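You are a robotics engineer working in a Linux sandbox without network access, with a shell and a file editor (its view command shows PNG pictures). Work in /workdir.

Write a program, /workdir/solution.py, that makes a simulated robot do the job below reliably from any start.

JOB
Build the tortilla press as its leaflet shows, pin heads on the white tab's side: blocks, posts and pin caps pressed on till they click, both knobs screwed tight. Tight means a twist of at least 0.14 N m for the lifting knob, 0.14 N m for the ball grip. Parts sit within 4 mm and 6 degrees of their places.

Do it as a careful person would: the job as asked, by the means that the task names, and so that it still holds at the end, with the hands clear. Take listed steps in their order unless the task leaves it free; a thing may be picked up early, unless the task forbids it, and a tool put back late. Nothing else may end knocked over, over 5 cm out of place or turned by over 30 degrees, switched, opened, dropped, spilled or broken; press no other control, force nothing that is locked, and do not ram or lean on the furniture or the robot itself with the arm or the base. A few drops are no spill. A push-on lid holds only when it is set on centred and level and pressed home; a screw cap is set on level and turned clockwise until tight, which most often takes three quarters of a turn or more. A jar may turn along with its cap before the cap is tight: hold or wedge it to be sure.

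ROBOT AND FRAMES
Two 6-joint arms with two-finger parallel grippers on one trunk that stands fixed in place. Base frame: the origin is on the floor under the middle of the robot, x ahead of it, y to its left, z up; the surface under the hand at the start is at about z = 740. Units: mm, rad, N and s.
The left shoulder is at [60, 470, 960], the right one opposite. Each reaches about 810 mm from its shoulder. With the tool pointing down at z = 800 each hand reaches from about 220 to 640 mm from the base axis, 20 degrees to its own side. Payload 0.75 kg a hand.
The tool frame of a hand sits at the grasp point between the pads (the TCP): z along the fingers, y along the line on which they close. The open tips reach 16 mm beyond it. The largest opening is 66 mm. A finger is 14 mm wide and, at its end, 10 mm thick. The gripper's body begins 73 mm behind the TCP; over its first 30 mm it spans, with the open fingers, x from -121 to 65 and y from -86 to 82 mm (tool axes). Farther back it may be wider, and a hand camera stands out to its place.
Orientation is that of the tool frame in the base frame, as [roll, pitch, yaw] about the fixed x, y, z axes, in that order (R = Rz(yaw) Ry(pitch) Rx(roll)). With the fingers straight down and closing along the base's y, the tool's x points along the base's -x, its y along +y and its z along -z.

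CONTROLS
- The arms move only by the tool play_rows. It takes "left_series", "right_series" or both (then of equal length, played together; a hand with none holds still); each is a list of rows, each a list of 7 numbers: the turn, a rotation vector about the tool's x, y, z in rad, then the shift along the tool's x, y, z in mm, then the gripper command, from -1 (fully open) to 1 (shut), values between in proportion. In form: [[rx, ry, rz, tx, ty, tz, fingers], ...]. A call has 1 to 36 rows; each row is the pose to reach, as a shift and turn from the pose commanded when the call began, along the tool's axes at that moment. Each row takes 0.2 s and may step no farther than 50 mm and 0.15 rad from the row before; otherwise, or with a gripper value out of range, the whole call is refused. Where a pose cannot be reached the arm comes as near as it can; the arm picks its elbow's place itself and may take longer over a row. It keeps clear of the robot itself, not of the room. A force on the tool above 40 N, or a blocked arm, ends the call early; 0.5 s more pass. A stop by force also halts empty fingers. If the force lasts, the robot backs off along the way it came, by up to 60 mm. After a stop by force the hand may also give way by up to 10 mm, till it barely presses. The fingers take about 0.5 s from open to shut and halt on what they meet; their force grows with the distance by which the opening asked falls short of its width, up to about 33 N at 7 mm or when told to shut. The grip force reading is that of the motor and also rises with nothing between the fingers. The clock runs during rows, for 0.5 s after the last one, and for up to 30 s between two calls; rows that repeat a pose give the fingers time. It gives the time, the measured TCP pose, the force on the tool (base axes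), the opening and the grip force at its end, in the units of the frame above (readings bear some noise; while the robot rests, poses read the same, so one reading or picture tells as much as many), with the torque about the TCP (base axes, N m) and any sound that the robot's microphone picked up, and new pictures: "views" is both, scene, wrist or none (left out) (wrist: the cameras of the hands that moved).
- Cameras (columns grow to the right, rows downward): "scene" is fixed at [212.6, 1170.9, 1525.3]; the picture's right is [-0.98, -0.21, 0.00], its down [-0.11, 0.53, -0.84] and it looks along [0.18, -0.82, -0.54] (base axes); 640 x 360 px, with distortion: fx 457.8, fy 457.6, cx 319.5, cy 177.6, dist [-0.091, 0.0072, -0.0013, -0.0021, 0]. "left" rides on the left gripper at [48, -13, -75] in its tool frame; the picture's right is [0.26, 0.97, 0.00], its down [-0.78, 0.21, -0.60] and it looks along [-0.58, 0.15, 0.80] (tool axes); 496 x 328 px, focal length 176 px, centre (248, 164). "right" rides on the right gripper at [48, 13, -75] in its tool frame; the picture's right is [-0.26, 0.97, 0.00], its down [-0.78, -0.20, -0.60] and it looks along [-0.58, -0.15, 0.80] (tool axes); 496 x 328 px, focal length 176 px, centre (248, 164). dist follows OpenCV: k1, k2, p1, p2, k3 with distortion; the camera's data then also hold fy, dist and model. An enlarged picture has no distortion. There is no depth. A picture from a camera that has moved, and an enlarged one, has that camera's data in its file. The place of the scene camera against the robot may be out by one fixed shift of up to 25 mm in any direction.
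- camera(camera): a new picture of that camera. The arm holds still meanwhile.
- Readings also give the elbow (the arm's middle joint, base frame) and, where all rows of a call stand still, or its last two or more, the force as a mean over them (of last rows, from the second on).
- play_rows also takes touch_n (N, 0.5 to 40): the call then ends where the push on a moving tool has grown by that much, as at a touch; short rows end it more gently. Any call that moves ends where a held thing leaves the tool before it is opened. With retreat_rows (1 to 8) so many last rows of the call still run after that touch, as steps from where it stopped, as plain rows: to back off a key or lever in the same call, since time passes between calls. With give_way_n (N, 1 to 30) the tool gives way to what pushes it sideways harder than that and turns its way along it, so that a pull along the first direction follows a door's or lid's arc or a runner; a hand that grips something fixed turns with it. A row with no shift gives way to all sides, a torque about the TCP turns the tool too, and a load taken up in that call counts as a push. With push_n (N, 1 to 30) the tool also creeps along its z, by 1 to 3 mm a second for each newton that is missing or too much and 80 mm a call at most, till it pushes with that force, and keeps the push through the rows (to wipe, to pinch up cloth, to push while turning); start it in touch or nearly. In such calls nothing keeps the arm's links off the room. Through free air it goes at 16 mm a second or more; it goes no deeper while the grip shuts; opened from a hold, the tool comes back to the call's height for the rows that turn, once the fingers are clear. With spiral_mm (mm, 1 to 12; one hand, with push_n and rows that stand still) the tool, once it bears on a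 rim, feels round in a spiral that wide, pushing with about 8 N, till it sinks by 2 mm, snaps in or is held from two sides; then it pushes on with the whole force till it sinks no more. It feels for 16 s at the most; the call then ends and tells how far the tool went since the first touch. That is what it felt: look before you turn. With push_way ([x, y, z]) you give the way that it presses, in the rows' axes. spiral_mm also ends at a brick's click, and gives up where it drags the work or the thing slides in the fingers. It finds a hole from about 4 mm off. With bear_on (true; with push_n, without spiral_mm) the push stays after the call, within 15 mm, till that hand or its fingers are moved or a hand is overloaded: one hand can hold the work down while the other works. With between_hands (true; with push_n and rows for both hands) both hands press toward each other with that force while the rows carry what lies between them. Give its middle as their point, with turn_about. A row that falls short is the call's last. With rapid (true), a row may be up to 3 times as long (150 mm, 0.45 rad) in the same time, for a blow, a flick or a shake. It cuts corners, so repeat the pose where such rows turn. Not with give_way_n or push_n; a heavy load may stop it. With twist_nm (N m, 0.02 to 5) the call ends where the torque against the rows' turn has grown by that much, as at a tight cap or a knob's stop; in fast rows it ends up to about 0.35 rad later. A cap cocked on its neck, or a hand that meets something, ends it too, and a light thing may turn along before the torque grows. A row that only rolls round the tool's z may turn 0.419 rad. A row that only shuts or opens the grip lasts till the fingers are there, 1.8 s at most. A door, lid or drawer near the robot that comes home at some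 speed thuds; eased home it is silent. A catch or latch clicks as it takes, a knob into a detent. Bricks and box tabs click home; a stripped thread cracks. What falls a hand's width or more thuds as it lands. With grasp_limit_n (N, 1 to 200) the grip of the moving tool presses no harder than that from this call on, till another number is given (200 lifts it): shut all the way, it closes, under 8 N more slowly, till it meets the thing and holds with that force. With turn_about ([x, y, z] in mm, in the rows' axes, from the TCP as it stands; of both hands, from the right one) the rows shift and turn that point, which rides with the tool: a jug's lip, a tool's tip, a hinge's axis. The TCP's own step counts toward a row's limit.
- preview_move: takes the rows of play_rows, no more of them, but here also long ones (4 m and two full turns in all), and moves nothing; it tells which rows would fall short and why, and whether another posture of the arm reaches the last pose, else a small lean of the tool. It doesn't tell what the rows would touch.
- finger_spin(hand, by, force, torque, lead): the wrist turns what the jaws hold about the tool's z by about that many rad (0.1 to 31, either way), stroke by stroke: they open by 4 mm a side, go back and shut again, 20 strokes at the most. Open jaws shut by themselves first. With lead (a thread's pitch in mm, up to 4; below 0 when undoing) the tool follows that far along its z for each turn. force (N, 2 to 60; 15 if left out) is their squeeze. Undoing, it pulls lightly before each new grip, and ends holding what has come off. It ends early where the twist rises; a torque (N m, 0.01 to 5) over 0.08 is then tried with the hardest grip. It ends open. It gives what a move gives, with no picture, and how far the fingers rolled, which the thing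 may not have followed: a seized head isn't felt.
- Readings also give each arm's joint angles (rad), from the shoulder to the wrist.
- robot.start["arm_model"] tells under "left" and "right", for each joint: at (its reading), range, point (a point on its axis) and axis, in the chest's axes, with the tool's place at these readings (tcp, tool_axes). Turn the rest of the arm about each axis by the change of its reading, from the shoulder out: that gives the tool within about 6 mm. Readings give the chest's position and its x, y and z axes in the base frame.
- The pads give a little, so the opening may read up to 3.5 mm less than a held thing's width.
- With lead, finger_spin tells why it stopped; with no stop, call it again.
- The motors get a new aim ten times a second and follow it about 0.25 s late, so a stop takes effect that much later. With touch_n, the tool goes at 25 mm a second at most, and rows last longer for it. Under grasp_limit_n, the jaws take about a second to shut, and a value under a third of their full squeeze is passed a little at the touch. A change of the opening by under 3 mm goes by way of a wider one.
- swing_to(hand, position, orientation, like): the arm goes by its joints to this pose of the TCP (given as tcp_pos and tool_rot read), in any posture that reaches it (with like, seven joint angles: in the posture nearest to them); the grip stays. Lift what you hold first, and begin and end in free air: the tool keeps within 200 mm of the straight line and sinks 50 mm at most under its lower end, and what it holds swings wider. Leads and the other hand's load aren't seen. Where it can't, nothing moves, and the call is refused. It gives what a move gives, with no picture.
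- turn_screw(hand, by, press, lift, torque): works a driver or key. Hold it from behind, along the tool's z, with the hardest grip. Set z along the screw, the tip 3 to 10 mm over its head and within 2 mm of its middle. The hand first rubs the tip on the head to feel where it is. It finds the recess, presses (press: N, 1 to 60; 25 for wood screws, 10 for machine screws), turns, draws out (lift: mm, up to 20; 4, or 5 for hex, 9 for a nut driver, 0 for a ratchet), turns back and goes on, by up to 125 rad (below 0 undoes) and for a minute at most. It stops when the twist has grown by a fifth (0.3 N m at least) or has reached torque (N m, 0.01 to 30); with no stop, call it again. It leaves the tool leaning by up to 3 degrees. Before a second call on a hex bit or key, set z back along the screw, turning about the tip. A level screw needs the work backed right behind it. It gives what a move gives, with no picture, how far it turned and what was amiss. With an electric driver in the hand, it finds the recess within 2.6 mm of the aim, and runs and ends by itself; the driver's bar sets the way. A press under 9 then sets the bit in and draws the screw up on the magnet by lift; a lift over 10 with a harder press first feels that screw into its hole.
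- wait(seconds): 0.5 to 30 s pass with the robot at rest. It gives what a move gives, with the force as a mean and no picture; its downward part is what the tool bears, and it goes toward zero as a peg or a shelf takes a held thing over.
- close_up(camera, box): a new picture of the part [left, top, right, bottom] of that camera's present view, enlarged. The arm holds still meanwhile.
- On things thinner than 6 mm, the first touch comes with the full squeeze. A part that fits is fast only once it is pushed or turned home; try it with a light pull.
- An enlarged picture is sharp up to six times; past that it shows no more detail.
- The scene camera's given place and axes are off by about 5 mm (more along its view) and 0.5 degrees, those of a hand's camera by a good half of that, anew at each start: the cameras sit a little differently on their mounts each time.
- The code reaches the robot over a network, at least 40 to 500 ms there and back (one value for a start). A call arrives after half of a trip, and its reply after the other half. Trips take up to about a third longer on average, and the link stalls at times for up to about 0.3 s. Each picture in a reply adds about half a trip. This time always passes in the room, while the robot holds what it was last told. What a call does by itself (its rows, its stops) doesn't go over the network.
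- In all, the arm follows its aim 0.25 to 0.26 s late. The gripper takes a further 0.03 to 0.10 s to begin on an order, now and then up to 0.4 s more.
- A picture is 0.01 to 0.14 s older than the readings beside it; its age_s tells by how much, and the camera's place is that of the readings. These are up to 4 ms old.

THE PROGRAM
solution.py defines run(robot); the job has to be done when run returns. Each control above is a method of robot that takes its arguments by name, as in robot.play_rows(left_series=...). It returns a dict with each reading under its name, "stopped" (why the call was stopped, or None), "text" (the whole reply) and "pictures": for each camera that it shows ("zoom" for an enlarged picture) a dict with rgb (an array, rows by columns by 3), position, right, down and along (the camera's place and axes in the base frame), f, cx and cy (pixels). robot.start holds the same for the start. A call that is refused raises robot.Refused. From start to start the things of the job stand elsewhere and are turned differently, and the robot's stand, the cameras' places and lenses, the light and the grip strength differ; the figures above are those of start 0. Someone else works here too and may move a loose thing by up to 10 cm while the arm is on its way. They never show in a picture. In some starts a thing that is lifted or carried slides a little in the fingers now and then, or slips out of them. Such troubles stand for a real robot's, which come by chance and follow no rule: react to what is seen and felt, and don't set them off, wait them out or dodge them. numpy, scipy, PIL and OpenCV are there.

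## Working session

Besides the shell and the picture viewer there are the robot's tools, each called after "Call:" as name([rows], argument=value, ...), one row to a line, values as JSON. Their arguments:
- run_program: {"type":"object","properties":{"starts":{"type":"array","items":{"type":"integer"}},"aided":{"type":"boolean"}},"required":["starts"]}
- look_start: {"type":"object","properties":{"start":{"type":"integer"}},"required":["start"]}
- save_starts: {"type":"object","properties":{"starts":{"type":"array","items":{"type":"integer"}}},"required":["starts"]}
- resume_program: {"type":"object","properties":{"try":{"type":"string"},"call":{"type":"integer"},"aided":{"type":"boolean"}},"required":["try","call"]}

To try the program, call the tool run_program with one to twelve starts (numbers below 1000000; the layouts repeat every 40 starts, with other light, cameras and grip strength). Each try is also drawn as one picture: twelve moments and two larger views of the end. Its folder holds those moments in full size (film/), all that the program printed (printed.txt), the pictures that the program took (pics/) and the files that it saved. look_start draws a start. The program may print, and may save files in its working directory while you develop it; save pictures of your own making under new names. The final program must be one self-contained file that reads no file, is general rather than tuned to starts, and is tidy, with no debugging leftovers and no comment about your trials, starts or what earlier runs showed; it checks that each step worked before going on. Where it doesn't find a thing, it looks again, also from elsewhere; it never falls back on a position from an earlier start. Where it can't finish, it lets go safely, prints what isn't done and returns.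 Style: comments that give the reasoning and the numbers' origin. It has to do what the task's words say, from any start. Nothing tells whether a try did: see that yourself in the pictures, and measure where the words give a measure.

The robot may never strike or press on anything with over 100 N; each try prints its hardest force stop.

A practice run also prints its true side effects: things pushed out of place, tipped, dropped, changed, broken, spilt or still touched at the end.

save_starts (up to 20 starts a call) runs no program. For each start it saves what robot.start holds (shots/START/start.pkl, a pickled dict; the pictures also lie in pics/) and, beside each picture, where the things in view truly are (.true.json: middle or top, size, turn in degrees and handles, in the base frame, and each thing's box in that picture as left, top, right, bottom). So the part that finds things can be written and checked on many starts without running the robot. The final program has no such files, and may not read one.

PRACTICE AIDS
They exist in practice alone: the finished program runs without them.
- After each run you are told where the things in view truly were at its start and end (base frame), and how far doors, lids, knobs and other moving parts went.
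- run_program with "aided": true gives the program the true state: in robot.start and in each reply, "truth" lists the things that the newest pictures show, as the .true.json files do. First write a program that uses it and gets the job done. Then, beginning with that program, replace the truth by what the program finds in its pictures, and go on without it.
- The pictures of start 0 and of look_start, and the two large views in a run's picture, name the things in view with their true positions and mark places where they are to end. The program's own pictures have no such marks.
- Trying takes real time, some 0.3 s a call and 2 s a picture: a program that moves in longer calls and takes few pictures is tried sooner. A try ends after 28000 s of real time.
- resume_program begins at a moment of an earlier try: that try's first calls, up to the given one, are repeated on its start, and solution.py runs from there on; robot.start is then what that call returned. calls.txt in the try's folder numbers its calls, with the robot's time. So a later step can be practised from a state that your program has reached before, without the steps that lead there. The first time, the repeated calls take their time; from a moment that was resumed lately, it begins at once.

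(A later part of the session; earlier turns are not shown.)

```bash
cd /workdir; cat src/g_plan.py
```

```text
# ----------------------------------------------------------------------------------------------
# Ways to hold the parts, and the choice among them
# ----------------------------------------------------------------------------------------------
PINCH = 10.0     # the pads take a part about this far along the fingers from the TCP
RELAY = 1.5      # what a stop on the way costs, in the measure of Arm.effort


class Grip:
    """The tool's pose in a part's frame. The fingers close along one of the part's axes. They come
    down along another, leaning by some degrees, till their lowest corner is level with a point."""

    def __init__(self, point, closing, up, lean, width, room=12.0, cost=0.0):
        R = np.array([np.cross(closing, -up), closing, -up]).T @ rot(-lean * DEG * Y)
        corner = (16 - PINCH) * np.cos(lean * DEG) + 7 * abs(np.sin(lean * DEG))
        self.pose = frame(R, point + corner * up - PINCH * R[:, 2])
        self.width, self.opening, self.cost = width, min(width + room, OPEN), cost
        self.up, self.square = up, self

    def slanted(self, degrees):
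        """The same grip with the hand leaning sideways, for a part that is out of reach otherwise.
        The part tips as the pads shut, and ends in the square grip."""
        grip = copy.copy(self)
        along = unit(np.cross(self.pose[:3, 1], self.up))
        pinch = apply(self.pose, PINCH * Z)
        lift = (self.opening / 2 + 10) * abs(np.sin(degrees * DEG)) - 1.5
        grip.pose = shift(*(pinch + lift * self.up)) @ turn(degrees * DEG * along) @ shift(*-pinch) @ self.pose
        grip.cost = self.cost + abs(degrees) / 8
        return grip


def grips_of(kind):
    """The grips with which a part can be fitted."""
    ways = {"block": [(8 * Z, Y, Z, 16), (8 * Z, X, Z, 40)],
            "post": [(32 * Z, Y, Z, 16), (48 * Z, Y, Z, 16, 12, 0.2), (32 * Z, X, Z, 40)],
            "disc": [((0, -89, 6.5), Y, Z, 15), ((0, -89, 5), X, Z, 22, 12, 1.0)],
            "plate": [((-4, 0, 23), Y, Z, 30)],
            "lever": [((30, 0, 4), Y, Z, 20), ((-10, 0, 4), Y, Z, 20, 12, 0.5), ((-50, 0, 4), Y, Z, 20, 12, 2.0)],
            "long pin": [((0, 6, -8), X, -Y, 17, 8)],
            "short pin": [((0, 6, -8), X, -Y, 17, 8)],
            "cap": [((0, 3, 11), X, -Y, 16, 8)],
            "knob": [(7 * Z, Y, Z, 24.5)],
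            "ball": [(16 * Z, Y, Z, 30)]}[kind]
    sides = (1,) if kind in ("block", "post", "knob", "ball") else (1, -1)
    grips = [Grip(point, side * closing, up, lean, *more) for point, closing, up, *more in ways for side in sides
             for lean in (0, 12, 24, 34, 42, -12, -24, -34)]
    # The camera looks towards the tool's -x, where it should see the end that has to go in.
    ahead, cost = {"plate": (-X, 1.0), "lever": (X, 1.0), "long pin": (Z, 6.0), "short pin": (Z, 6.0)}.get(kind, (X, 0))
    for grip in grips:
        grip.cost += cost * (grip.pose[:3, 0] @ ahead > 0)
    return grips


def spare_grips(kind):
    """Grips that only move a part on the table: on a pin's shank, on the lever's ends, and from all
    round on what may have fallen over. Over a table the hand can lean by 50 degrees to the camera's
    side and by 40 to the other, which is just a quarter turn. The fingertips stay 3 mm inside the
    part's faces, so that it can be set down on any of them."""
    if kind in ("lever", *PIN_LENGTH):
        ways = [(x * X + 4 * Z, Y, Z, 20) for x in (70, -75)] if kind == "lever" else [((0, 3.5, 27), X, -Y, 8)]
        return [Grip(point, side * closing, up, lean, width, cost=3.0) for point, closing, up, width in ways
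                for side in (1, -1) for lean in (0, 24, 42, -24)]
    middle, halves = {"block": (13 * Z, (20, 8, 13)), "post": (38 * Z, (20, 8, 27)), "knob": (10 * Z, (12.25, 12.25, 10)),
                      "ball": (24.5 * Z, (15, 15, 15)), "cap": (7.5 * Z, (8, 8, 7.5))}.get(kind, (None, None))
    grips = []
    for closing in () if middle is None else (X,) if kind in ROUND else (X, Y):
        for quarter, lean in itertools.product(range(4), (0, 20, 40, -20, -40)):
            grip = Grip(middle, closing, rot(quarter * np.pi / 2 * closing) @ Z, lean, 2 * closing @ halves, cost=1.0)
            across, _, along = np.abs(grip.pose[:3, :3].T)
            over = (16 - PINCH) * along + 7 * across - np.array(halves) + 3
            # A round part has to be taken across its middle all the same.
            back = np.clip((over / np.maximum(along, 0.3))[along > 0.3].max(), 0, 3 if kind in ROUND else 12)
            grip.pose[:3, 3] = middle - (PINCH + back) * grip.pose[:3, 2]
            grips.append(grip)
    return grips


def prods_at(point, up, out, face):
    """Poses of the shut fingers that bear on a face, given by points, and reach down to a point of it."""
    backs, prods = np.arange(-8, 30, 0.5), []
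    for yaw, lean in itertools.product(range(0, 360, 30), (0, 14, 28, 42, -14, -28)):
        prod = Grip(point, rot(yaw * DEG * up) @ X, up, lean, 0, 0)
        points = apply(inv(prod.pose), face - backs[:, None, None] * out)
        inside = np.any([(piece.distance(points) < 0).any(1) for piece in hand(0).pieces], 0)
        if inside.any() and backs[inside].max() < 14:
            prod.pose = moved(prod.pose, backs[inside].max() * out)
            prods.append(prod)
    return prods


def prods_of(kind):
    """The prods on a pin's head, on the top of a block or post, and on the base's two end faces."""
    def grid(x, y, z):
        return np.array(list(itertools.product(x, y, z)))

    if kind in PIN_LENGTH:
        return prods_at(np.array([0, 5, -HEAD]), -Y, -Z, np.vstack([ring(8, 16), ring(4, 8)]) - HEAD * Z)
    if kind == "base":
        return [prod for end in (-1, 1) for y in (-58, -45, 0, 45, 58)
                for prod in prods_at(np.array([115 * end, y, 6]), Z, end * X, grid([115 * end], range(-75, 76, 3), range(2, 21, 3)))]
    top = SHAPES[kind].pieces[0].high[2]
    return prods_at(top * Z, Z, Z, grid(np.linspace(-12, 12, 9), np.linspace(-7, 7, 5), [top]))


GRIPS = {kind: grips_of(kind) for kind in SHAPES if kind not in ("base", "rest")}
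ALL_GRIPS = {kind: grips + spare_grips(kind) for kind, grips in GRIPS.items()}
PRODS = {kind: prods_of(kind) for kind in ("base", "block", "post", *PIN_LENGTH)}
# Points on the underside of the hand, no more than 45 mm apart.
UNDERSIDE = np.array([(x, y, z) for xs, ys, z in (((-35, 0, 35), (-86, -43, 0, 43, 86), -73), ((68,), (-28, 0, 28), -68),
                                                  ((-78, -121), (-26, 0, 26), -92), ((-22, 22), (-40, 0, 40), -40),
                                                  ((-121, 38), (0,), -152)) for x in xs for y in ys], float)


def awkward(arm, tools):
    """A leaning tool sees and presses less well, and a slanting grip rolls the part as it shuts."""
    cost = arm.effort(tools) + 2 * (1 + tools[..., 2, 2]) + 6 * tools[..., 2, 1] ** 2
    return np.where((tools[..., 2, 2] < -0.6) & (abs(tools[..., 2, 1]) < 0.6), cost, np.inf)


def lies_well(kind, pose):
    return abs(pose[2, 2] - LAYS[kind][0][2, 2]) < 0.3


def turned_on(kind, lay):
    """The likenesses of a part on the table. A round one that lies is only taken from above."""
    poses = likenesses(kind, lay)
    return poses[[0, 12]] if kind in ROUND and abs(lay[2, 2]) < 0.9 else poses


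class Hold:
    """One hand on a part that stands in some pose."""

    def __init__(self, cost=np.inf, arm=None, grip=None, pose=None):
        self.cost, self.arm, self.grip, self.pose = cost, arm, grip, pose


def cheapest(holds):
    return min(holds, key=lambda hold: hold.cost, default=Hold())


def best_route(first, costs, last, relay):
    """The cheapest way from a part's place to its goal with up to three stops, as (way to hold it,
    spot) for each setting down and each taking up. first, costs and last tell what each way to hold
    it costs at its place, at each spot and at the goal."""
    to_go, onward, route = [last], [], []
    for _ in range(3):
        onward.append((costs + to_go[-1][:, None]).min(0) + relay)
        to_go.append(np.minimum(last, (costs + onward[-1]).min(1)))
    way = np.argmin(first + to_go[3])
    for stops in (3, 2, 1) if np.isfinite(first[way] + to_go[3][way]) else ():
        if to_go[stops][way] < last[way]:
            spot = np.argmin(costs[way] + onward[stops - 1])
            taker = np.argmin(costs[:, spot] + to_go[stops - 1])
            route, way = route + [(way, spot), (taker, spot)], taker
    return route


class Planner:
    def __init__(self, world):
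        self.world = world

    def hold(self, arm, part, grip, poses, opening, more=(), before=40 * Z):
        """Of some poses of a part, the one in which an arm holds it best by a grip. The hand must
        also reach a place before it, from which it comes."""
        obstacles, best = self.world.obstacles(skip=[part]) + list(more), Hold()
        costs = awkward(arm, np.array([np.eye(4), shift(*before)])[:, None] @ poses @ grip.pose).max(0) + grip.cost / 2
        for k in np.argsort(costs):
            if costs[k] >= best.cost:
                break
            tools = [moved(poses[k] @ grip.pose, lift * Z) for lift in (0, 25)]
            room = min(nearest(palm(round(opening)), tool, obstacles, 14) for tool in tools)
            cost = costs[k] + ((14 - room) / 6) ** 2
            if room < 4 or cost >= best.cost:
                continue
            room = min(nearest(hand(round(opening)), tool, obstacles, 5) for tool in tools)
            sight = apply(tools[1], arm.mount.value[:3, 3]), apply(poses[k], part.shape.middle)
            hidden = any(shape.hides(apply(inv(pose), sight[1:]), apply(inv(pose), sight[0]))[0] for shape, pose in obstacles)
            # A fingertip that may graze something is a last resort.
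            cost += (5 - room) / 8 + 3 * max(1 - room, 0) + hidden
            if room > -1 and cost < best.cost:
                best = Hold(cost, arm, grip, poses[k])
        return best

    def prod(self, part, pose, arms, more=()):
        """The best way to push on a part with the shut fingers."""
        best, before = Hold(), 30 * Z - 12 * (pose[:3, 2] if part.kind in PIN_LENGTH else -Z)
        ways = [(awkward(arm, pose @ prod.pose), arm, prod) for arm in arms for prod in PRODS[part.kind]]
        for cost, arm, prod in sorted(ways, key=lambda way: way[0]):
            if cost < best.cost:
                best = cheapest([best, self.hold(arm, part, prod, pose[None], 0, more, before)])
        if best.arm is None:
            raise Trouble(f"no hand can push the {part.kind}")
        return best

    def takes(self, part):
        poses, arms, grips = likenesses(part.kind, part.pose), self.world.arms, ALL_GRIPS[part.kind]
        takes = [self.hold(arm, part, grip, poses, grip.opening) for arm in arms for grip in grips]
        if cheapest(takes).cost > 1.5 and part.holder is None:
            takes += [self.hold(arm, part, grip.slanted(degrees), poses, grip.opening)
                      for arm in arms for grip in grips for degrees in (12, -12, 22, -22)]
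        return [take for take in takes if take.arm]

    def puts(self, part, goal, before):
        # What is to be screwed on must lie along the wrist's axis.
        goals, grips = likenesses(part.kind, goal), GRIPS[part.kind][:1 if part.kind in ("knob", "ball") else None]
        puts = [self.hold(arm, part, grip, goals, grip.width + 6, before=before) for arm in self.world.arms for grip in grips]
        return [put for put in puts if put.arm]

    def plan(self, part, puts, relay):
        """What it costs to bring a part to its goal, how to take it up, how to put it down, and
        whether that is at the goal. Where no hand does well at both ends, it is put down on the way,
        where the other hand or another grip gets it; relay is what that costs."""
        takes, ways = self.takes(part), list(itertools.product(self.world.arms, ALL_GRIPS[part.kind]))
        takes = [cheapest(take for take in takes if (take.arm, take.grip.square) == way) for way in ways]
        puts = [cheapest(put for put in puts if (put.arm, put.grip) == way) for way in ways]
        first, last = np.array([take.cost for take in takes]), 2 * np.array([put.cost for put in puts])
        best = np.argmin(first + last)
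        for margin in (20, 8) if first[best] + last[best] > first.min() + last.min() + relay else ():
            lays = LAYS[part.kind][:1 if lies_well(part.kind, part.pose) else None]
            spots, costs = self.spots(part, lays, [(arm, grip.pose, grip.opening) for arm, grip in ways], margin)
            costs, checked = costs + [[grip.cost / 2] for _, grip in ways], {}
            # These costs are rough. The best route is checked, till it holds no great surprise.
            for count in range(300):
                route = best_route(first, costs, last, relay)
                for way, k in set(route) - set(checked):
                    checked[way, k] = self.stop(part, spots[k], *ways[way])
                worse = [stop for stop in route if checked[stop].cost > costs[stop] + 1 + count / 20]
                for way, k in worse:
                    costs[way, k] = checked[way, k].cost
                    costs[way] += 0.03
                if route and not worse:
                    cost = first[route[0][0]] + sum(costs[stop] + relay / 2 for stop in route) + last[route[-1][0]]
                    return cost, takes[route[0][0]], checked[route[0]], False
                if not route:
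                    break
            if np.isfinite(first[best] + last[best]):
                break
        return first[best] + last[best], takes[best], puts[best], True

    def stop(self, part, poses, arm, grip):
        """A hold at a place on the table. The hand should stay 12 mm from all else there."""
        hold = self.hold(arm, part, grip, poses, grip.opening)
        if hold.arm:
            room = gap_between(hand(round(grip.opening)), hold.pose @ grip.pose, self.world.obstacles(skip=[part]), 12)
            hold.cost += ((12 - room) / 4) ** 2 if room > 5 else np.inf
        return hold

    def aside(self, arm, shun):
        """A place for a load, held as it is now; near the hand, but not near some points. If it has
        slid up between the fingers, it is let go up to 10 mm above the table."""
        part, obstacles = arm.load, self.world.obstacles(skip=[arm.load])
        pose, opening = likenesses(part.kind, part.pose)[0], round(min(arm.gap + 12, OPEN))
        tool, lays = inv(pose) @ arm.pose, []
        for lay in LAYS[part.kind]:
            lowest = max(apply(alike @ tool, hand(opening).corners)[:, 2].min() for alike in turned_on(part.kind, lay))
            lays.append(moved(lay, np.clip(TABLE + 2 - lowest, 0, 10) * Z))
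        spots, (costs,) = self.spots(part, lays, [(arm, tool, opening)])
        places, tipped = np.array([poses[0, :3, 3] for poses in spots]), [not lies_well(part.kind, poses[0]) for poses in spots]
        costs += np.linalg.norm(places - part.middle, axis=1) / 250 + 2 * np.array(tipped)
        costs += sum(3 * (np.linalg.norm(places - point, axis=1) < reach + part.shape.reach) for point, reach in shun)
        for k in np.argsort(costs)[:min(300, np.isfinite(costs).sum())]:
            spot = spots[k][np.argmin(awkward(arm, spots[k] @ tool))]
            if gap_between(hand(opening), spot @ tool, obstacles, 10) >= 10:
                return spot @ inv(pose) @ part.pose
        raise Trouble(f"there is no room to put the {part.kind} down")

    def stroke(self, part):
        """The hold for screwing a knob, and how far the wrist can roll to either side from it. The
        fingers, 4 mm open, keep as far from the rest of the press as leaves a useful stroke."""
        grip, obstacles, best = GRIPS[part.kind][0], self.world.obstacles(skip=[part]), (Hold(), 0.0)
        step, poses = np.pi / 12, likenesses(part.kind, part.pose)
        rooms = np.array([nearest(hand(round(grip.width + 9)), moved(pose @ grip.pose, -6 * Z), obstacles, 9) for pose in poses])
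        for arm in self.world.arms:
            costs, rolls = awkward(arm, poses @ grip.pose), arm.angles(poses @ grip.pose)[:, 5]
            for k, half in itertools.product(range(24), range(1, 7)):
                span = np.arange(k - half, k + half + 1) % 24
                cost = costs[span].mean() + 4 / half + ((9 - rooms[span].min()) / 4) ** 2
                if rooms[span].min() > 1.5 and np.ptp(rolls[span]) < 4 and cost < best[0].cost:
                    best = (Hold(cost, arm, grip, poses[k]), half * step)
        if best[0].arm is None:
            raise Trouble(f"there is no room to turn the {part.kind}")
        return best

    def spots(self, part, lays, ways, margin=20):
        """Free places on the table for a part, each as the poses in which it looks the same there,
        and what each way to hold it (arm, tool in the part's frame, opening) costs at each."""
        tops, wide = self.world.tops([part], margin), self.world.tops([part], 20)
        places = np.array([(*self.world.corner + (x, y), 0) for x in range(35, 380, 25) for y in range(35, 750, 25)])
        spots, costs = [], []
        for lay in lays:
            stands = part.kind in ROUND and abs(lay[2, 2]) > 0.9
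            turns = [turn(yaw * DEG * Z) @ lay for yaw in range(0, 1 if stands else 360, 18)]
            poses = np.array([moved(pose, place) for pose in turns
                              for place in places[(tops(apply(pose, part.shape.skin[::3]) + places[:, None]) <= TABLE).all(1)]])
            poses = poses.reshape(-1, 1, 4, 4) @ inv(lay) @ turned_on(part.kind, lay)
            spots += list(poses)
            # What is dropped near an edge may fall off the table.
            risk = np.clip(1 - (poses[:, 0, :2] @ np.r_[part.shape.middle, 1] - self.world.corner).min(1) / 120, 0, 1) ** 2
            costs.append([risk + self.costs_at(arm, poses @ tool, opening, tops, wide).min(1) for arm, tool, opening in ways])
        return spots, np.hstack(costs)

    def costs_at(self, arm, tools, opening, tops, wide):
        costs = np.full(tools.shape[:2], np.inf)
        near = tools[..., 2, 2] < -0.6
        costs[near] = awkward(arm, tools[near])
        near = costs < 3
        points = np.vstack([UNDERSIDE, [(0, side * (opening / 2 + 8), 16) for side in (1, -1)]])
        points = np.swapaxes(tools[near][:, :3, :3] @ points.T + tools[near][:, :3, 3:], 1, 2)
        body = (points[:, :-2, 2] - wide(points[:, :-2], edges=False)).min(1)
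        tips = (points[:, -2:, 2] - tops(points[:, -2:], edges=False)).min(1)
        costs[near] += np.where((body > 5) & (tips > 1), np.clip(1 - body / 30, 0, 1), np.inf)
        return np.where(near, costs, np.inf)

    def end_prods(self, base):
        """For each arm, the prods on its end of the base that keep 7 mm from all else."""
        others = self.world.obstacles(skip=[base]) + [(Shape(base.shape.pieces[1:]), base.pose)]

        def clear(tool, end):
            return apply(tool, HAND_CORNERS)[:, 2].min() > 8 and all(
                gap_between(hand(0), base.pose @ moved(tool, before), others, 7) >= 7 for before in (0 * X, (12 * end, 0, 30)))

        ends = [arm.sign * np.sign(base.pose[1, 0]) for arm in self.world.arms]
        return [[prod for prod in PRODS["base"] if end * prod.pose[0, 3] > 0 and clear(prod.pose, end)] for end in ends]

    def squeeze(self, ends, way):
        """The best pair of such prods for taking the press through some poses. They should face each other."""
        rest, options = [(thing.shape, thing.pose) for thing in self.world.things if thing.root.kind == "rest"], []
        for arm, prods in zip(self.world.arms, ends):
            holds = [Hold(awkward(arm, way @ prod.pose).max(), arm, prod, way[0]) for prod in prods]
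            holds = (hold for hold in sorted(holds, key=lambda hold: hold.cost) if np.isfinite(hold.cost)
                     and all(gap_between(hand(0), tool, rest, 8) >= 8 for tool in way[1::2] @ hold.grip.pose))
            options.append(list(itertools.islice(holds, 12)))
        pairs = [(a.cost + b.cost + abs(a.grip.pose - b.grip.pose)[1, 3] / 40, (a, b)) for a, b in itertools.product(*options)]
        return next(((cost, (a, b)) for cost, (a, b) in sorted(pairs, key=lambda pair: pair[0])
                     if gap_between(hand(0), a.grip.pose, [(hand(0), b.grip.pose)], 20) >= 20), (np.inf, None))

    def slide(self, base, tasks):
        """Where the press has to stand for the first of some tasks, and if it may be for the others
        too: the prods that take it there, its poses on the way, and the parts that it would hem in.
        None if it stands well."""
        # A later task costs no more than another slide would.
        world, start, limits = self.world, base.pose, (np.inf, 11.0, 11.0)

        def worst(task, poses, errors):
            """The press ends within about 9 mm and 3 degrees of where it is meant to."""
            corners = errors * np.array([(9, 9, 3), (-9, 9, -3), (9, -9, -3), (-9, -9, 3)])
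            return np.max([task.costs(poses @ off) for off in slid(np.eye(4), corners)], 0)

        staying = [worst(task, start, 0.3) for task in tasks]
        if max(staying) < 3 and self.plan(tasks[0].part, tasks[0].puts(start), RELAY)[0] < 10:
            return None
        steps = np.array(list(itertools.product(range(-120, 61, 10), range(-280, 121, 20), range(-60, 61, 10))))
        steps = np.vstack([(0, 0, 0), steps[np.isfinite(tasks[0].costs(slid(start, steps)))]])
        poses, ends = slid(start, steps), self.end_prods(base)
        working = sum(np.minimum(np.r_[stay, worst(task, poses[1:], 1)], limit) for task, stay, limit in zip(tasks, staying, limits))
        holding = sum(np.min([awkward(arm, poses @ prod.pose) for prod in prods] + [np.full(len(poses), np.inf)], 0)
                      for arm, prods in zip(world.arms, ends))
        sliding = 3 + np.hypot(*steps.T[:2]) / 250 + np.abs(steps[:, 2]) / 40
        sliding[0] = holding[0] = 0
        # It goes straight, or sideways last, or sideways first. It should stay 12 mm from the rest and
        # 20 mm from the table's edges; loose parts can be moved out of the way.
        shares, ways = np.linspace(0, 1, 13)[:, None], {}
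        turns = [np.vstack([shares * first, first + shares * (1 - first)]) for first in np.array([(0.5,) * 3, (1, 0, 1), (0, 1, 0)])]
        rest = world.distances(world.all("rest"))
        loose = world.distances(thing for thing in world.all("ball") + world.all("cap") if not thing.holder)
        for k in 1 + np.flatnonzero(np.isfinite(working + holding)[1:]):
            options = slid(start, steps[k] * np.array(turns))
            rim = np.swapaxes(options[..., :2, :] @ PRESS_RIM.T, -1, -2)
            edges = np.minimum(rim - world.corner, world.corner + (395, 775) - rim)[..., :-3, :].min((1, 2, 3))
            costs = (np.clip(12 - rest(rim).min((1, 2)), 0, None) / 5) ** 2 + (np.clip(20 - edges, 0, None) / 5) ** 2
            costs += 2 * RELAY * (loose(rim).min((1, 2)) < 15) + [0, 0.2, 0.2]
            ways[k], sliding[k] = options[np.argmin(costs)], sliding[k] + costs.min()
        # What it takes to fetch the parts is worked out for few places, and taken to hold round each.
        best, guesses = (np.inf, None), working + sliding + holding / 2
        clearing = [cheapest(self.takes(task.part)).cost + 4 * RELAY for task in tasks]
        for tried in range(40):
            k = np.argmin(guesses)
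            if guesses[k] >= min(best[0] - tried / 3, 50):
                break
            cost, prods = self.squeeze(ends, ways[k]) if k else (0, None)
            cost, hemmed_in = cost / 2 + sliding[k], []
            for task, limit, clear in zip(tasks, limits, clearing) if np.isfinite(cost) else ():
                with base.supposed_at(poses[k]):
                    puts = task.puts(poses[k])
                    left = self.plan(task.part, puts, RELAY)[0]
                cleared = clear + 2 * cheapest(puts).cost if k else np.inf
                cost += min(left, cleared, limit)
                if cleared < left:
                    hemmed_in.append(task.part)
            if cost < best[0]:
                best = (cost, prods and (prods, ways[k], hemmed_in))
            guesses += np.clip(cost - guesses[k], 0, 8) * np.exp(-(((steps - steps[k]) / (50, 50, 30)) ** 2).sum(1))
            guesses[k] = np.inf
        if np.isinf(best[0]):
            raise Trouble("there is no room to slide the press to where the hands can work on it")
        return best[1]


def slid(pose, steps):
    """A level pose after each of some steps: x, y and a turn in degrees."""
    poses, yaw = np.tile(pose, steps.shape[:-1] + (1, 1)), yaw_of(pose) + steps[..., 2] * DEG
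    poses[..., 0, 0], poses[..., 0, 1], poses[..., 1, 0], poses[..., 1, 1] = np.cos(yaw), -np.sin(yaw), np.sin(yaw), np.cos(yaw)
    poses[..., :2, 3] += steps[..., :2]
    return poses


# Points round the base's board, and last on the tab, which may hang over the table's edge.
PRESS_RIM = np.array([(x, y, 0, 1) for x in np.linspace(-115, 115, 13) for y in np.linspace(-75, 75, 9)
                      if abs(x) == 115 or abs(y) == 75] + [(x, -97, 0, 1) for x in (-11, 0, 11)])


def seated(thing):
    """A part's pose on the press once plate and lever lie straight."""
    if thing.kind in HINGED:
        return HINGED[thing.kind].seat
    return seated(thing.holder) @ thing.place.value if thing.holder else np.eye(4)


class Capping:
    """A pin slides freely in its holes, so one hand has to back its head while the other presses
    the cap on. These are the pairs of poses, on the press, in which the two hands keep clear of
    the press and of each other."""

    def __init__(self, planner, pin, cap):
        self.planner, self.part = planner, cap
        press = [(thing.shape, seated(thing)) for thing in planner.world.things if thing.root is pin.root and thing is not pin]

        def clear(tool, opening, room):
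            return (gap_between(hand(opening), tool, press, room) >= room and gap_between(palm(opening), tool, press, 6) >= 6
                    and apply(tool, HAND_CORNERS)[:, 2].min() > 5)

        self.holds = [(grip, seat) for seat in likenesses("cap", CAP_SEATS[pin.kind])[[0, 1, -1]] for grip in GRIPS["cap"]
                      if clear(seat @ grip.pose, 21, 1.5)]
        stops = [PIN_SEATS[pin.kind] @ prod.pose for prod in PRODS[pin.kind]]
        self.stops = np.array([tool for tool in stops if clear(tool, 0, 3)])
        self.apart = np.array([[gap_between(hand(0), stop, [(hand(21), seat @ grip.pose)], 9) >= 9 for stop in self.stops]
                               for grip, seat in self.holds])

    def ways(self, poses):
        """For poses of the press: each arm, grip and seat for the cap, with its costs. Both hands
        come from above and from the pin's ends."""
        def costs(arm, tool, out):
            return np.maximum(awkward(arm, poses @ tool), awkward(arm, poses @ moved(tool, (0, out, 30))))

        for arm in self.planner.world.arms:
            backing = np.array([costs(self.planner.world.other(arm), stop, -12) for stop in self.stops])
            for (grip, seat), apart in zip(self.holds, self.apart):
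                yield arm, grip, seat, 2 * costs(arm, seat @ grip.pose, 17) + backing[apart].min(0, initial=np.inf)

    def costs(self, poses):
        return np.min([costs for *_, costs in self.ways(poses)], 0)

    def puts(self, pose):
        return [Hold(cost / 2, arm, grip, pose @ seat) for arm, grip, seat, cost in self.ways(pose)
                if np.isfinite(cost) and self.planner.hold(arm, self.part, grip, (pose @ seat)[None], 21).arm]


class Crowning:
    """The same for the ball grip, which takes one hand."""
    SEAT = LEVER_SEAT @ shift(*LEVER_STUD)

    def __init__(self, planner, ball):
        self.planner, self.part = planner, ball

    def costs(self, poses):
        tools = poses[..., None, :, :] @ likenesses("ball", self.SEAT)[::3] @ GRIPS["ball"][0].pose
        return 2 * np.min([awkward(arm, tools).min(-1) for arm in self.planner.world.arms], 0)

    def puts(self, pose):
        return self.planner.puts(self.part, pose @ self.SEAT, 40 * Z)
```

```bash
cd /workdir; cat src/e_arm.py
```

```text
# ----------------------------------------------------------------------------------------------
# The arms
# ----------------------------------------------------------------------------------------------
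# Lengths from the robot's arm model: shoulder to elbow, elbow to wrist, wrist to TCP.
UPPER_ARM, FOREARM, WRIST = np.array([59.55, 0.0, 300.0]), 300.0, 199.8
JOINTS = [0, 1, 3, 4, 5, 6]          # the readings' third angle is always 0
# Measured in free motion: how far each joint gives way (rad for each N m).
GIVE = np.array([14, 8, 7, 17, 17, 65]) / 1000
OPEN, EMPTY = 66.0, 2.5              # the thinnest thing to hold, a pin's shank, reads 4.5 mm or more
# The robot's own stand reaches this far ahead and this high (probed with preview_move, plus 12 mm).
STAND = (180.0, 858.0)
HAND_CORNERS = np.vstack([piece.corners for piece in HAND_BODY])


class Trouble(Exception):
    """A step didn't work out; it may be tried again. lost is a thing that has to be looked for."""

    def __init__(self, what, lost=None):
        super().__init__(what)
        self.lost = lost


def about_y(angle):
    c, s = np.cos(angle), np.sin(angle)
    return np.array([[c, 0, s], [0, 1, 0], [-s, 0, c]])


def about_z(angle):
    c, s = np.cos(angle), np.sin(angle)
    return np.array([[c, -s, 0], [s, c, 0], [0, 0, 1]])


class Posture:
    def __init__(self, arm, q):
        waist = about_z(-arm.sign * q[0])
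        self.upper = waist @ about_y(q[1])
        self.fore = waist @ about_y(q[1] + q[2])
        rolled = self.fore @ about_z(-arm.sign * q[3])
        R = rolled @ about_y(q[4]) @ about_z(-arm.sign * q[5])
        self.elbow = arm.shoulder + self.upper @ UPPER_ARM
        self.wrist = self.elbow + FOREARM * self.fore[:, 2]
        self.tool = frame(R, self.wrist + WRIST * R[:, 2])
        self.axes = np.array([-arm.sign * Z, waist[:, 1], waist[:, 1], -arm.sign * self.fore[:, 2],
                              rolled[:, 1], -arm.sign * R[:, 2]])
        self.pivots = np.array([arm.shoulder] * 2 + [self.elbow] + [self.wrist] * 3)

    def rates(self, point):
        """The shift of a point on the hand, and the hand's turn, for a turn of each joint."""
        return np.vstack([np.cross(self.axes, point - self.pivots).T, self.axes.T])

    def torques(self, point, force, torque=(0, 0, 0)):
        return self.rates(point).T @ np.r_[np.asarray(force) / 1000, torque]

    def sag(self):
        """How far each command must lie from its joint to bear the arm's weight (fitted to the
        readings in many postures)."""
        links = np.array([self.upper[:, 2], self.fore[:, 2], self.tool[:3, 2]])
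        weights = [[0, 0, 0], [15.5, 12, 3.8], [0, 9.5, 2.4], [0, 0, 7], [0, 0, 6], [0, 0, 0]]
        return np.sum(self.axes @ np.cross(links, Z).T * weights, 1) / 1000

    def friction(self):
        """How far each joint trails its command as it moves; the shoulder does so more under load."""
        return np.array([3, 7.7 + 340 * abs(self.sag()[1]), 7.5, 3, 3.5, 3]) / 1000


class Arm:
    """Joint angles here are always those that the motors read; poses are the true ones, as far
    as the pictures have told the difference."""

    def __init__(self, link, belief, corner, side, start):
        self.link, self.corner, self.side, self.sign = link, corner, side, 1 if side == "left" else -1
        self.shoulder = np.round(start["chest position"]) + (60, 470 * self.sign, 0)
        self.q, self.opening = None, OPEN
        # The part in the fingers, the same if the arm bears it, how it was taken, what it rode on
        # before, and the seat that it is bound for.
        self.held = self.load = self.hold = self.taken_from = self.fitting = None
        self.zero = Offset(belief, np.zeros(6), np.diag(np.array([1, 1, 1, 2.5, 2.5, 2.5]) * DEG) ** 2)
        self.flex = Offset(belief, [0, -0.42, -0.44, 0, 0, 0], np.diag([0, 0.25, 0.27, 0.6, 0.5, 0]) ** 2)
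        self.drift = Offset(belief, np.zeros(6), spread_of(0.8, 0.25))
        self.read(start)
        self.lens = Picture(start["pictures"][side])
        self.tint = np.zeros(2)
        self.read_mount = inv(Posture(self, self.q).tool) @ self.lens.read
        self.mount = Offset(belief, self.read_mount, spread_of(2.5, 0.3))
        self.command, self.ways, self.trims = self.felt_command, np.ones(6, int), np.zeros((2, 6))
        self.rests, self.setbacks = 1, []

    # Where the arm is
    def angles(self, tool):
        """The joint angles that give a pose (or each of an array of them), with the elbow up and the
        wrist bent down. Out of reach, the elbow's angle says so by being straight."""
        x, y, z = np.moveaxis(tool[..., :3, 3] - WRIST * tool[..., :3, 2] - self.shoulder, -1, 0)
        upper, out = np.linalg.norm(UPPER_ARM), np.hypot(x, y)
        bend = np.arccos(np.clip((out ** 2 + z ** 2 - upper ** 2 - FOREARM ** 2) / (2 * upper * FOREARM), -1, 1))
        lean = np.arctan2(out, z) - np.arctan2(FOREARM * np.sin(bend), upper + FOREARM * np.cos(bend))
        crank, heading = np.arctan2(UPPER_ARM[0], UPPER_ARM[2]), np.arctan2(y, x)
        c, s, cos, sin = np.cos(heading), np.sin(heading), np.cos(lean + bend), np.sin(lean + bend)
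        fore = np.stack([c * cos, s * cos, -sin, -s, c, 0 * c, c * sin, s * sin, cos], -1)
        R = fore.reshape(x.shape + (3, 3)) @ tool[..., :3, :3]
        return np.stack([-self.sign * heading, lean - crank, bend + crank,
                         -self.sign * np.arctan2(R[..., 1, 2], R[..., 0, 2]), np.arccos(np.clip(R[..., 2, 2], -1, 1)),
                         -self.sign * np.arctan2(R[..., 2, 1], -R[..., 2, 0])], -1)

    def sag(self, q, force=(0, 0, 0)):
        """As Posture.sag, with the load's weight and a force that the TCP exerts."""
        posture, weight = Posture(self, q), WEIGHTS.get(self.load.kind, 0) if self.load else 0
        return posture.sag() + GIVE * posture.torques(posture.tool[:3, 3], force + weight * Z)

    def true_posture(self, q):
        return Posture(self, q + self.zero.value + self.flex.value * self.sag(q))

    def pose_at(self, q):
        return nudged(self.true_posture(q).tool, self.drift.value)

    def solve(self, tool):
        q = self.angles(tool @ inv(nudged(np.eye(4), self.drift.value))) - self.zero.value
        return q - self.flex.value * self.sag(q)

    def effort(self, tool):
        """How awkward a pose is: 0 is easy, infinite is out of reach. Near a straight elbow or wrist
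        the joints must go far for a small step of the hand, and friction spoils the aim. The other
        limits lie just inside the joints' ranges. Where things went wrong more than once, it counts too."""
        _, lean, elbow, twist, bend, roll = np.moveaxis(self.angles(tool) - self.zero.value, -1, 0)
        room = np.stack([1.19 - lean, elbow - 0.42, 1.9 - abs(twist), bend - 0.2, 2.1 - bend, 2.95 - abs(roll)], -1)
        cost = np.clip(1 - room / [0.08, 0.55, 1.0, 0.4, 0.2, 0.3], 0, 1) ** 2 @ [1, 3, 1, 1, 1, 1]
        alike = sum(np.exp(-(((tool - pose)[..., :3, :] / (0.4, 0.4, 0.4, 70)) ** 2).sum((-1, -2))) for pose in self.setbacks)
        cost += 2.5 * np.maximum(alike - 1, 0)
        x, z = (tool[..., k, :3] @ HAND_CORNERS.T + tool[..., k, 3:] for k in (0, 2))
        free = (tool[..., 0, 3] > 205) & ((x > STAND[0]) | (z > STAND[1])).all(-1)
        return np.where(free & self.has_room(tool) & (room.min(-1) > 0), cost, np.inf)[()]

    def has_room(self, tool, slack=0.0):
        """Whether the hand's body keeps clear of the leaflet and of the next kit on the table. The
        leaflet stands behind all parts, over 400 mm from the table's edge, and leans back by 27
        degrees. The next kit begins 780 mm from the table's end and is up to 80 mm high."""
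        x, y, z = (tool[..., k, :3] @ HAND_CORNERS.T + tool[..., k, 3:] for k in range(3))
        leaflet = np.maximum(tool[..., 0, 3:], self.corner[0] + 375) + 30 + 0.45 * (z - TABLE)
        return ((x < leaflet + slack) & ((y < self.corner[1] + 790) | (z > TABLE + 88 - slack))).all(-1)

    def raised(self, pose, height):
        """A pose lifted to a height, and drawn in if that is out of reach."""
        if height > pose[2, 3]:
            pose = moved(pose, (height - pose[2, 3]) * Z)
            for _ in range(12):
                if self.angles(pose)[2] < 0.45:
                    pose = moved(pose, 8 * unit((self.shoulder - pose[:3, 3]) * [1, 1, 0]))
        return pose

    @property
    def pose(self):
        return self.pose_at(self.q)

    @property
    def eye(self):
        return self.pose @ self.mount.value

    def known(self):
        posture = self.true_posture(self.q)
        rates = np.kron(np.eye(2), posture.tool[:3, :3].T) @ posture.rates(posture.tool[:3, 3])
        return self.pose, rates @ self.zero.rates + rates * self.sag(self.q) @ self.flex.rates + self.drift.rates

    def known_eye(self):
        return self.mount.upon(*self.known())

    def read(self, reply):
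        def value(name):
            return reply[f"{self.side}_{name}"]

        roll, pitch, yaw = value("tool_rot")
        tool = frame(rot(yaw * Z) @ rot(pitch * Y) @ rot(roll * X), value("tcp_pos"))
        self.arrive(self.angles(tool))
        self.gap = value("finger_gap")
        self.force = np.array(reply.get(f"{self.side}_mean force", value("wrist_force")), float)
        self.twist = -float(np.dot(value("torque"), tool[:3, 2]))
        # The forces are reckoned from the motors, so they tell how far off the command lies.
        posture = Posture(self, self.q)
        self.strain = GIVE * posture.torques(posture.wrist, self.force, value("torque"))
        self.felt_command = Posture(self, self.q + posture.sag() - self.strain).tool

    def arrive(self, q):
        """The error that the joints' zeros and flex don't explain changes over about 150 mm."""
        if self.q is not None:
            way = difference(Posture(self, self.q).tool, Posture(self, q).tool)
            keep = np.exp(-(np.linalg.norm(way[:3]) + 150 * np.linalg.norm(way[3:])) / 150)
            self.drift.value *= keep
            self.drift.loosen((1 - keep ** 2) * spread_of(0.8, 0.25), keep)
        self.q = q

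    # Moving
    def lead(self, q, force=(0, 0, 0)):
        """The joints' commands that bring them to these angles, with a force at the TCP. Each is
        led by its friction in the way that it is going, and by what has been learnt about that way."""
        return q + self.sag(q, force) + (2 * self.ways - 1) * Posture(self, q).friction() + self.trims[self.ways, range(6)]

    def commands(self, path, forces=itertools.repeat((0, 0, 0))):
        poses, before = [], self.q
        for q, force in zip(path, forces):
            self.ways, before = np.where(np.abs(q - before) > 0.0004, q > before, self.ways), q
            poses.append(Posture(self, self.lead(q, force)).tool)
        return poses

    def rows(self, poses):
        """The poses, with more put in wherever a step is longer than a row may be."""
        steps, before = [], self.command
        for pose in poses:
            way = own_difference(before, pose)
            limit = 0.41 if np.abs(way[:5]).max() < 1e-6 else 0.145
            count = int(max(np.linalg.norm(way[:3]) / 48, np.linalg.norm(way[3:]) / limit)) + 1
            steps += [between(before, pose, (k + 1) / count) for k in range(count)]
            before = pose
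        return steps

    def series(self, poses):
        ways = [own_difference(self.command, pose) for pose in poses]
        return [[*map(float, way[3:]), *map(float, way[:3]), float(1 - 2 * self.opening / OPEN)] for way in ways]

    def play(self, poses, **options):
        """Goes through commanded poses."""
        while poses:
            poses = self.rows(poses)
            now, poses = poses[:36], poses[36:]
            self.link.play({self: now}, **options)

    def follow(self, path):
        self.play(self.commands(path))

    def take_stock(self):
        """Rows count from the pose last commanded, which the robot doesn't tell. The forces show it
        within 2 mm at each rest, so it is the mean of those, begun anew after a stop."""
        self.rests += 1
        self.command = between(self.command, self.felt_command, max(1 / self.rests, 0.15))

    def line(self, goal, speed=150.0, ease=True, start=None):
        """Joint angles for a straight way to a pose, slow at its end; speed in mm a second."""
        start = self.pose if start is None else start
        way = difference(start, goal)
        length = max(np.linalg.norm(way[:3]), 200 * np.linalg.norm(way[3:]), 1e-6)
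        left, step = [0.0], 1.5 if ease else speed / 5
        while left[-1] + step < length:
            left.append(left[-1] + step)
            step = min(2 * step, speed / 5)
        return [self.solve(between(goal, start, rest / length)) for rest in left[::-1]]

    def miss(self, goal, point):
        """How far a point of the hand (in its own axes) is from where the goal has it, and the turn."""
        return difference(self.pose @ shift(*point), goal @ shift(*point))

    def close_in(self, goal, way, within, point=(0, 0, 0), tries=8):
        """Brings a point of the hand within so many mm of a goal, from which it will go on along a way.
        The joints stick and slip by 2 to 4 mrad, so small corrections fail. But a slow run-up
        from the same side ends in much the same place each time, and that can be trimmed."""
        q = self.solve(goal)
        back = self.solve(moved(goal, -3 * way)) - q
        self.ways = np.where(np.abs(back) > 0.0005, back < 0, self.ways)
        back -= (2 * self.ways - 1) * (2 * Posture(self, q).friction() + 0.009)
        trims, before = self.trims.copy(), np.inf
        for count in range(tries):
            aim = self.lead(q)
            self.play([Posture(self, aim + share * back).tool for share in (0.6, 1, 0.7, 0.4, 0.2, 0.1, 0, 0)])
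            miss = self.miss(goal, point)
            along, far = miss[:3] @ way, np.linalg.norm(miss[:3])
            # Friction alone shows as up to 20 N, and a miss that is its doing shrinks when it is trimmed.
            if np.linalg.norm(self.force) > 27 or count > 1 and far > max(5, 0.8 * before):
                self.trims = trims
                raise Trouble("something is in the hand's way")
            self.learn(q, 0.35 if count else 0.7)
            before = far
            if max(np.linalg.norm(miss[:3] - along * way), abs(along) / 2.5, 40 * np.linalg.norm(miss[3:])) < within:
                return

    def learn(self, q, share):
        """The joints should have come to these angles. Most of the miss holds for either way."""
        step = share * np.clip(q - self.q, -0.02, 0.02)
        self.trims += 0.75 * step
        self.trims[self.ways, range(6)] += 0.25 * step

    def glide(self, goal, speed=60.0):
        """Straight on to a pose. Joints that have hardly any way to go are left as they stick."""
        path = self.line(goal, speed)
        way = path[-1] - self.solve(frame(goal[:3, :3], self.pose[:3, 3]))
        way = np.where(np.abs(path[-1] - self.q) > 0.02, path[-1] - self.q, way)
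        self.ways = np.where(np.abs(way) > 0.008, way > 0, self.ways)
        self.play([Posture(self, self.lead(q)).tool for q in path + path[-1:]])

    def creep(self, goal, way, point=(0, 0, 0)):
        """Inches along a way to a goal that is a few mm off. The aim begins short of it, and moves on
        till the readings show that a point of the hand is there."""
        step = self.solve(moved(goal, 3 * way)) - self.q
        self.ways = np.where(np.abs(step) > 0.002, step > 0, self.ways)
        for ahead in np.arange(-1.2, 3, 0.8):
            if self.miss(goal, point)[:3] @ way < 0.6:
                return
            path = self.line(moved(goal, ahead * way), 15)
            self.play([Posture(self, self.lead(q)).tool for q in path + path[-1:]])

    def leaning(self, goal, force, yielding=False):
        """Commands that lean on what holds the hand at a goal. They are worked out joint by joint,
        so that the force has no part that would shove the work sideways. A yielding hand only
        stands against the force: it is not helped over its own friction."""
        q = self.solve(goal)
        aim = q + self.sag(q, force) + self.trims.mean(0) if yielding else self.lead(q, force)
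        return [Posture(self, q).tool for q in np.linspace(self.angles(self.command), aim, 6)[[1, 2, 3, 4, 5, 5, 5]]]

    def set_fingers(self, opening, rows=2, **options):
        self.opening = float(np.clip(opening, 0, OPEN))
        self.play([self.command] * rows, **options)

    # Looking
    def shoot(self, points=None, margin=0.0, finest=0.2):
        """A picture of these points of the room with a margin round them, or of the whole view.
        It is not enlarged beyond finest mm to a pixel."""
        size = np.array([self.lens.width, self.lens.height], float)
        middle, share = size / 2, 1.0
        if points is not None:
            seen = apply(inv(self.eye), points)
            pixels, depth = self.lens.project(seen), np.maximum(seen[:, 2:], 30)
            room = 1.2 * margin * self.lens.f / depth
            low, high = np.clip((pixels - room).min(0), 0, size), np.clip((pixels + room).max(0), 0, size)
            share = np.clip(max(*(high - low) / size, finest * self.lens.f / np.median(depth)), 1 / 6, 1)
            middle = np.clip((low + high) / 2, share * size / 2, size - share * size / 2)
        return self.enlarge(middle - share * size / 2, share)

    def enlarge(self, corner, share):
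        size = np.array([self.lens.width, self.lens.height], float)
        corners = np.r_[corner, corner + share * size].clip(0, np.r_[size, size])
        reply = self.link.call("close_up", camera=self.side, box=[float(v) for v in corners])
        picture = Picture(reply["pictures"]["zoom"], self.tint)
        self.arrive(self.angles(picture.read @ inv(self.read_mount)))
        return picture


class Link:
    """Calls the robot and hands the readings to both arms. It also keeps count of the sounds:
    a part snaps as it clicks home, and pops if it comes loose again."""

    def __init__(self, robot):
        self.robot, self.arms, self.reply = robot, [], robot.start
        self.snaps, self.pops, self.cracked = 0, 0, False

    def call(self, control, **arguments):
        try:
            self.reply = getattr(self.robot, control)(**arguments)
        except self.robot.Refused as refusal:
            raise Trouble(f"the robot refused: {refusal}") from None
        sounds = " ".join(line for line in self.reply["text"].splitlines() if line.startswith("heard"))
        self.snaps += sounds.count("snap")
        self.pops += sounds.count("pop")
        self.cracked |= "crack" in sounds
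        if "clock" in self.reply:
            for arm in self.arms:
                arm.read(self.reply)
        return self.reply

    def play(self, moves, **options):
        """One call of rows, for one arm or both."""
        series = {f"{arm.side}_series": arm.series(poses) for arm, poses in moves.items()}
        stopped = self.call("play_rows", **series, **options)["stopped"]
        for arm, poses in moves.items():
            # After a stop the robot holds the arm where it is, so the command lies above it by the sag.
            arm.command = Posture(arm, arm.q + Posture(arm, arm.q).sag()).tool if stopped else poses[-1]
            arm.rests *= not stopped
        for arm in self.arms:
            if arm.held and arm.gap < EMPTY:
                part = arm.held
                part.ride_on(None if arm.load else arm.taken_from)
                arm.held = arm.load = None
                raise Trouble(f"the {part.kind} slipped out of the fingers", lost=part)
        if stopped:
            raise Trouble(f"the arm was stopped: {stopped}")
```

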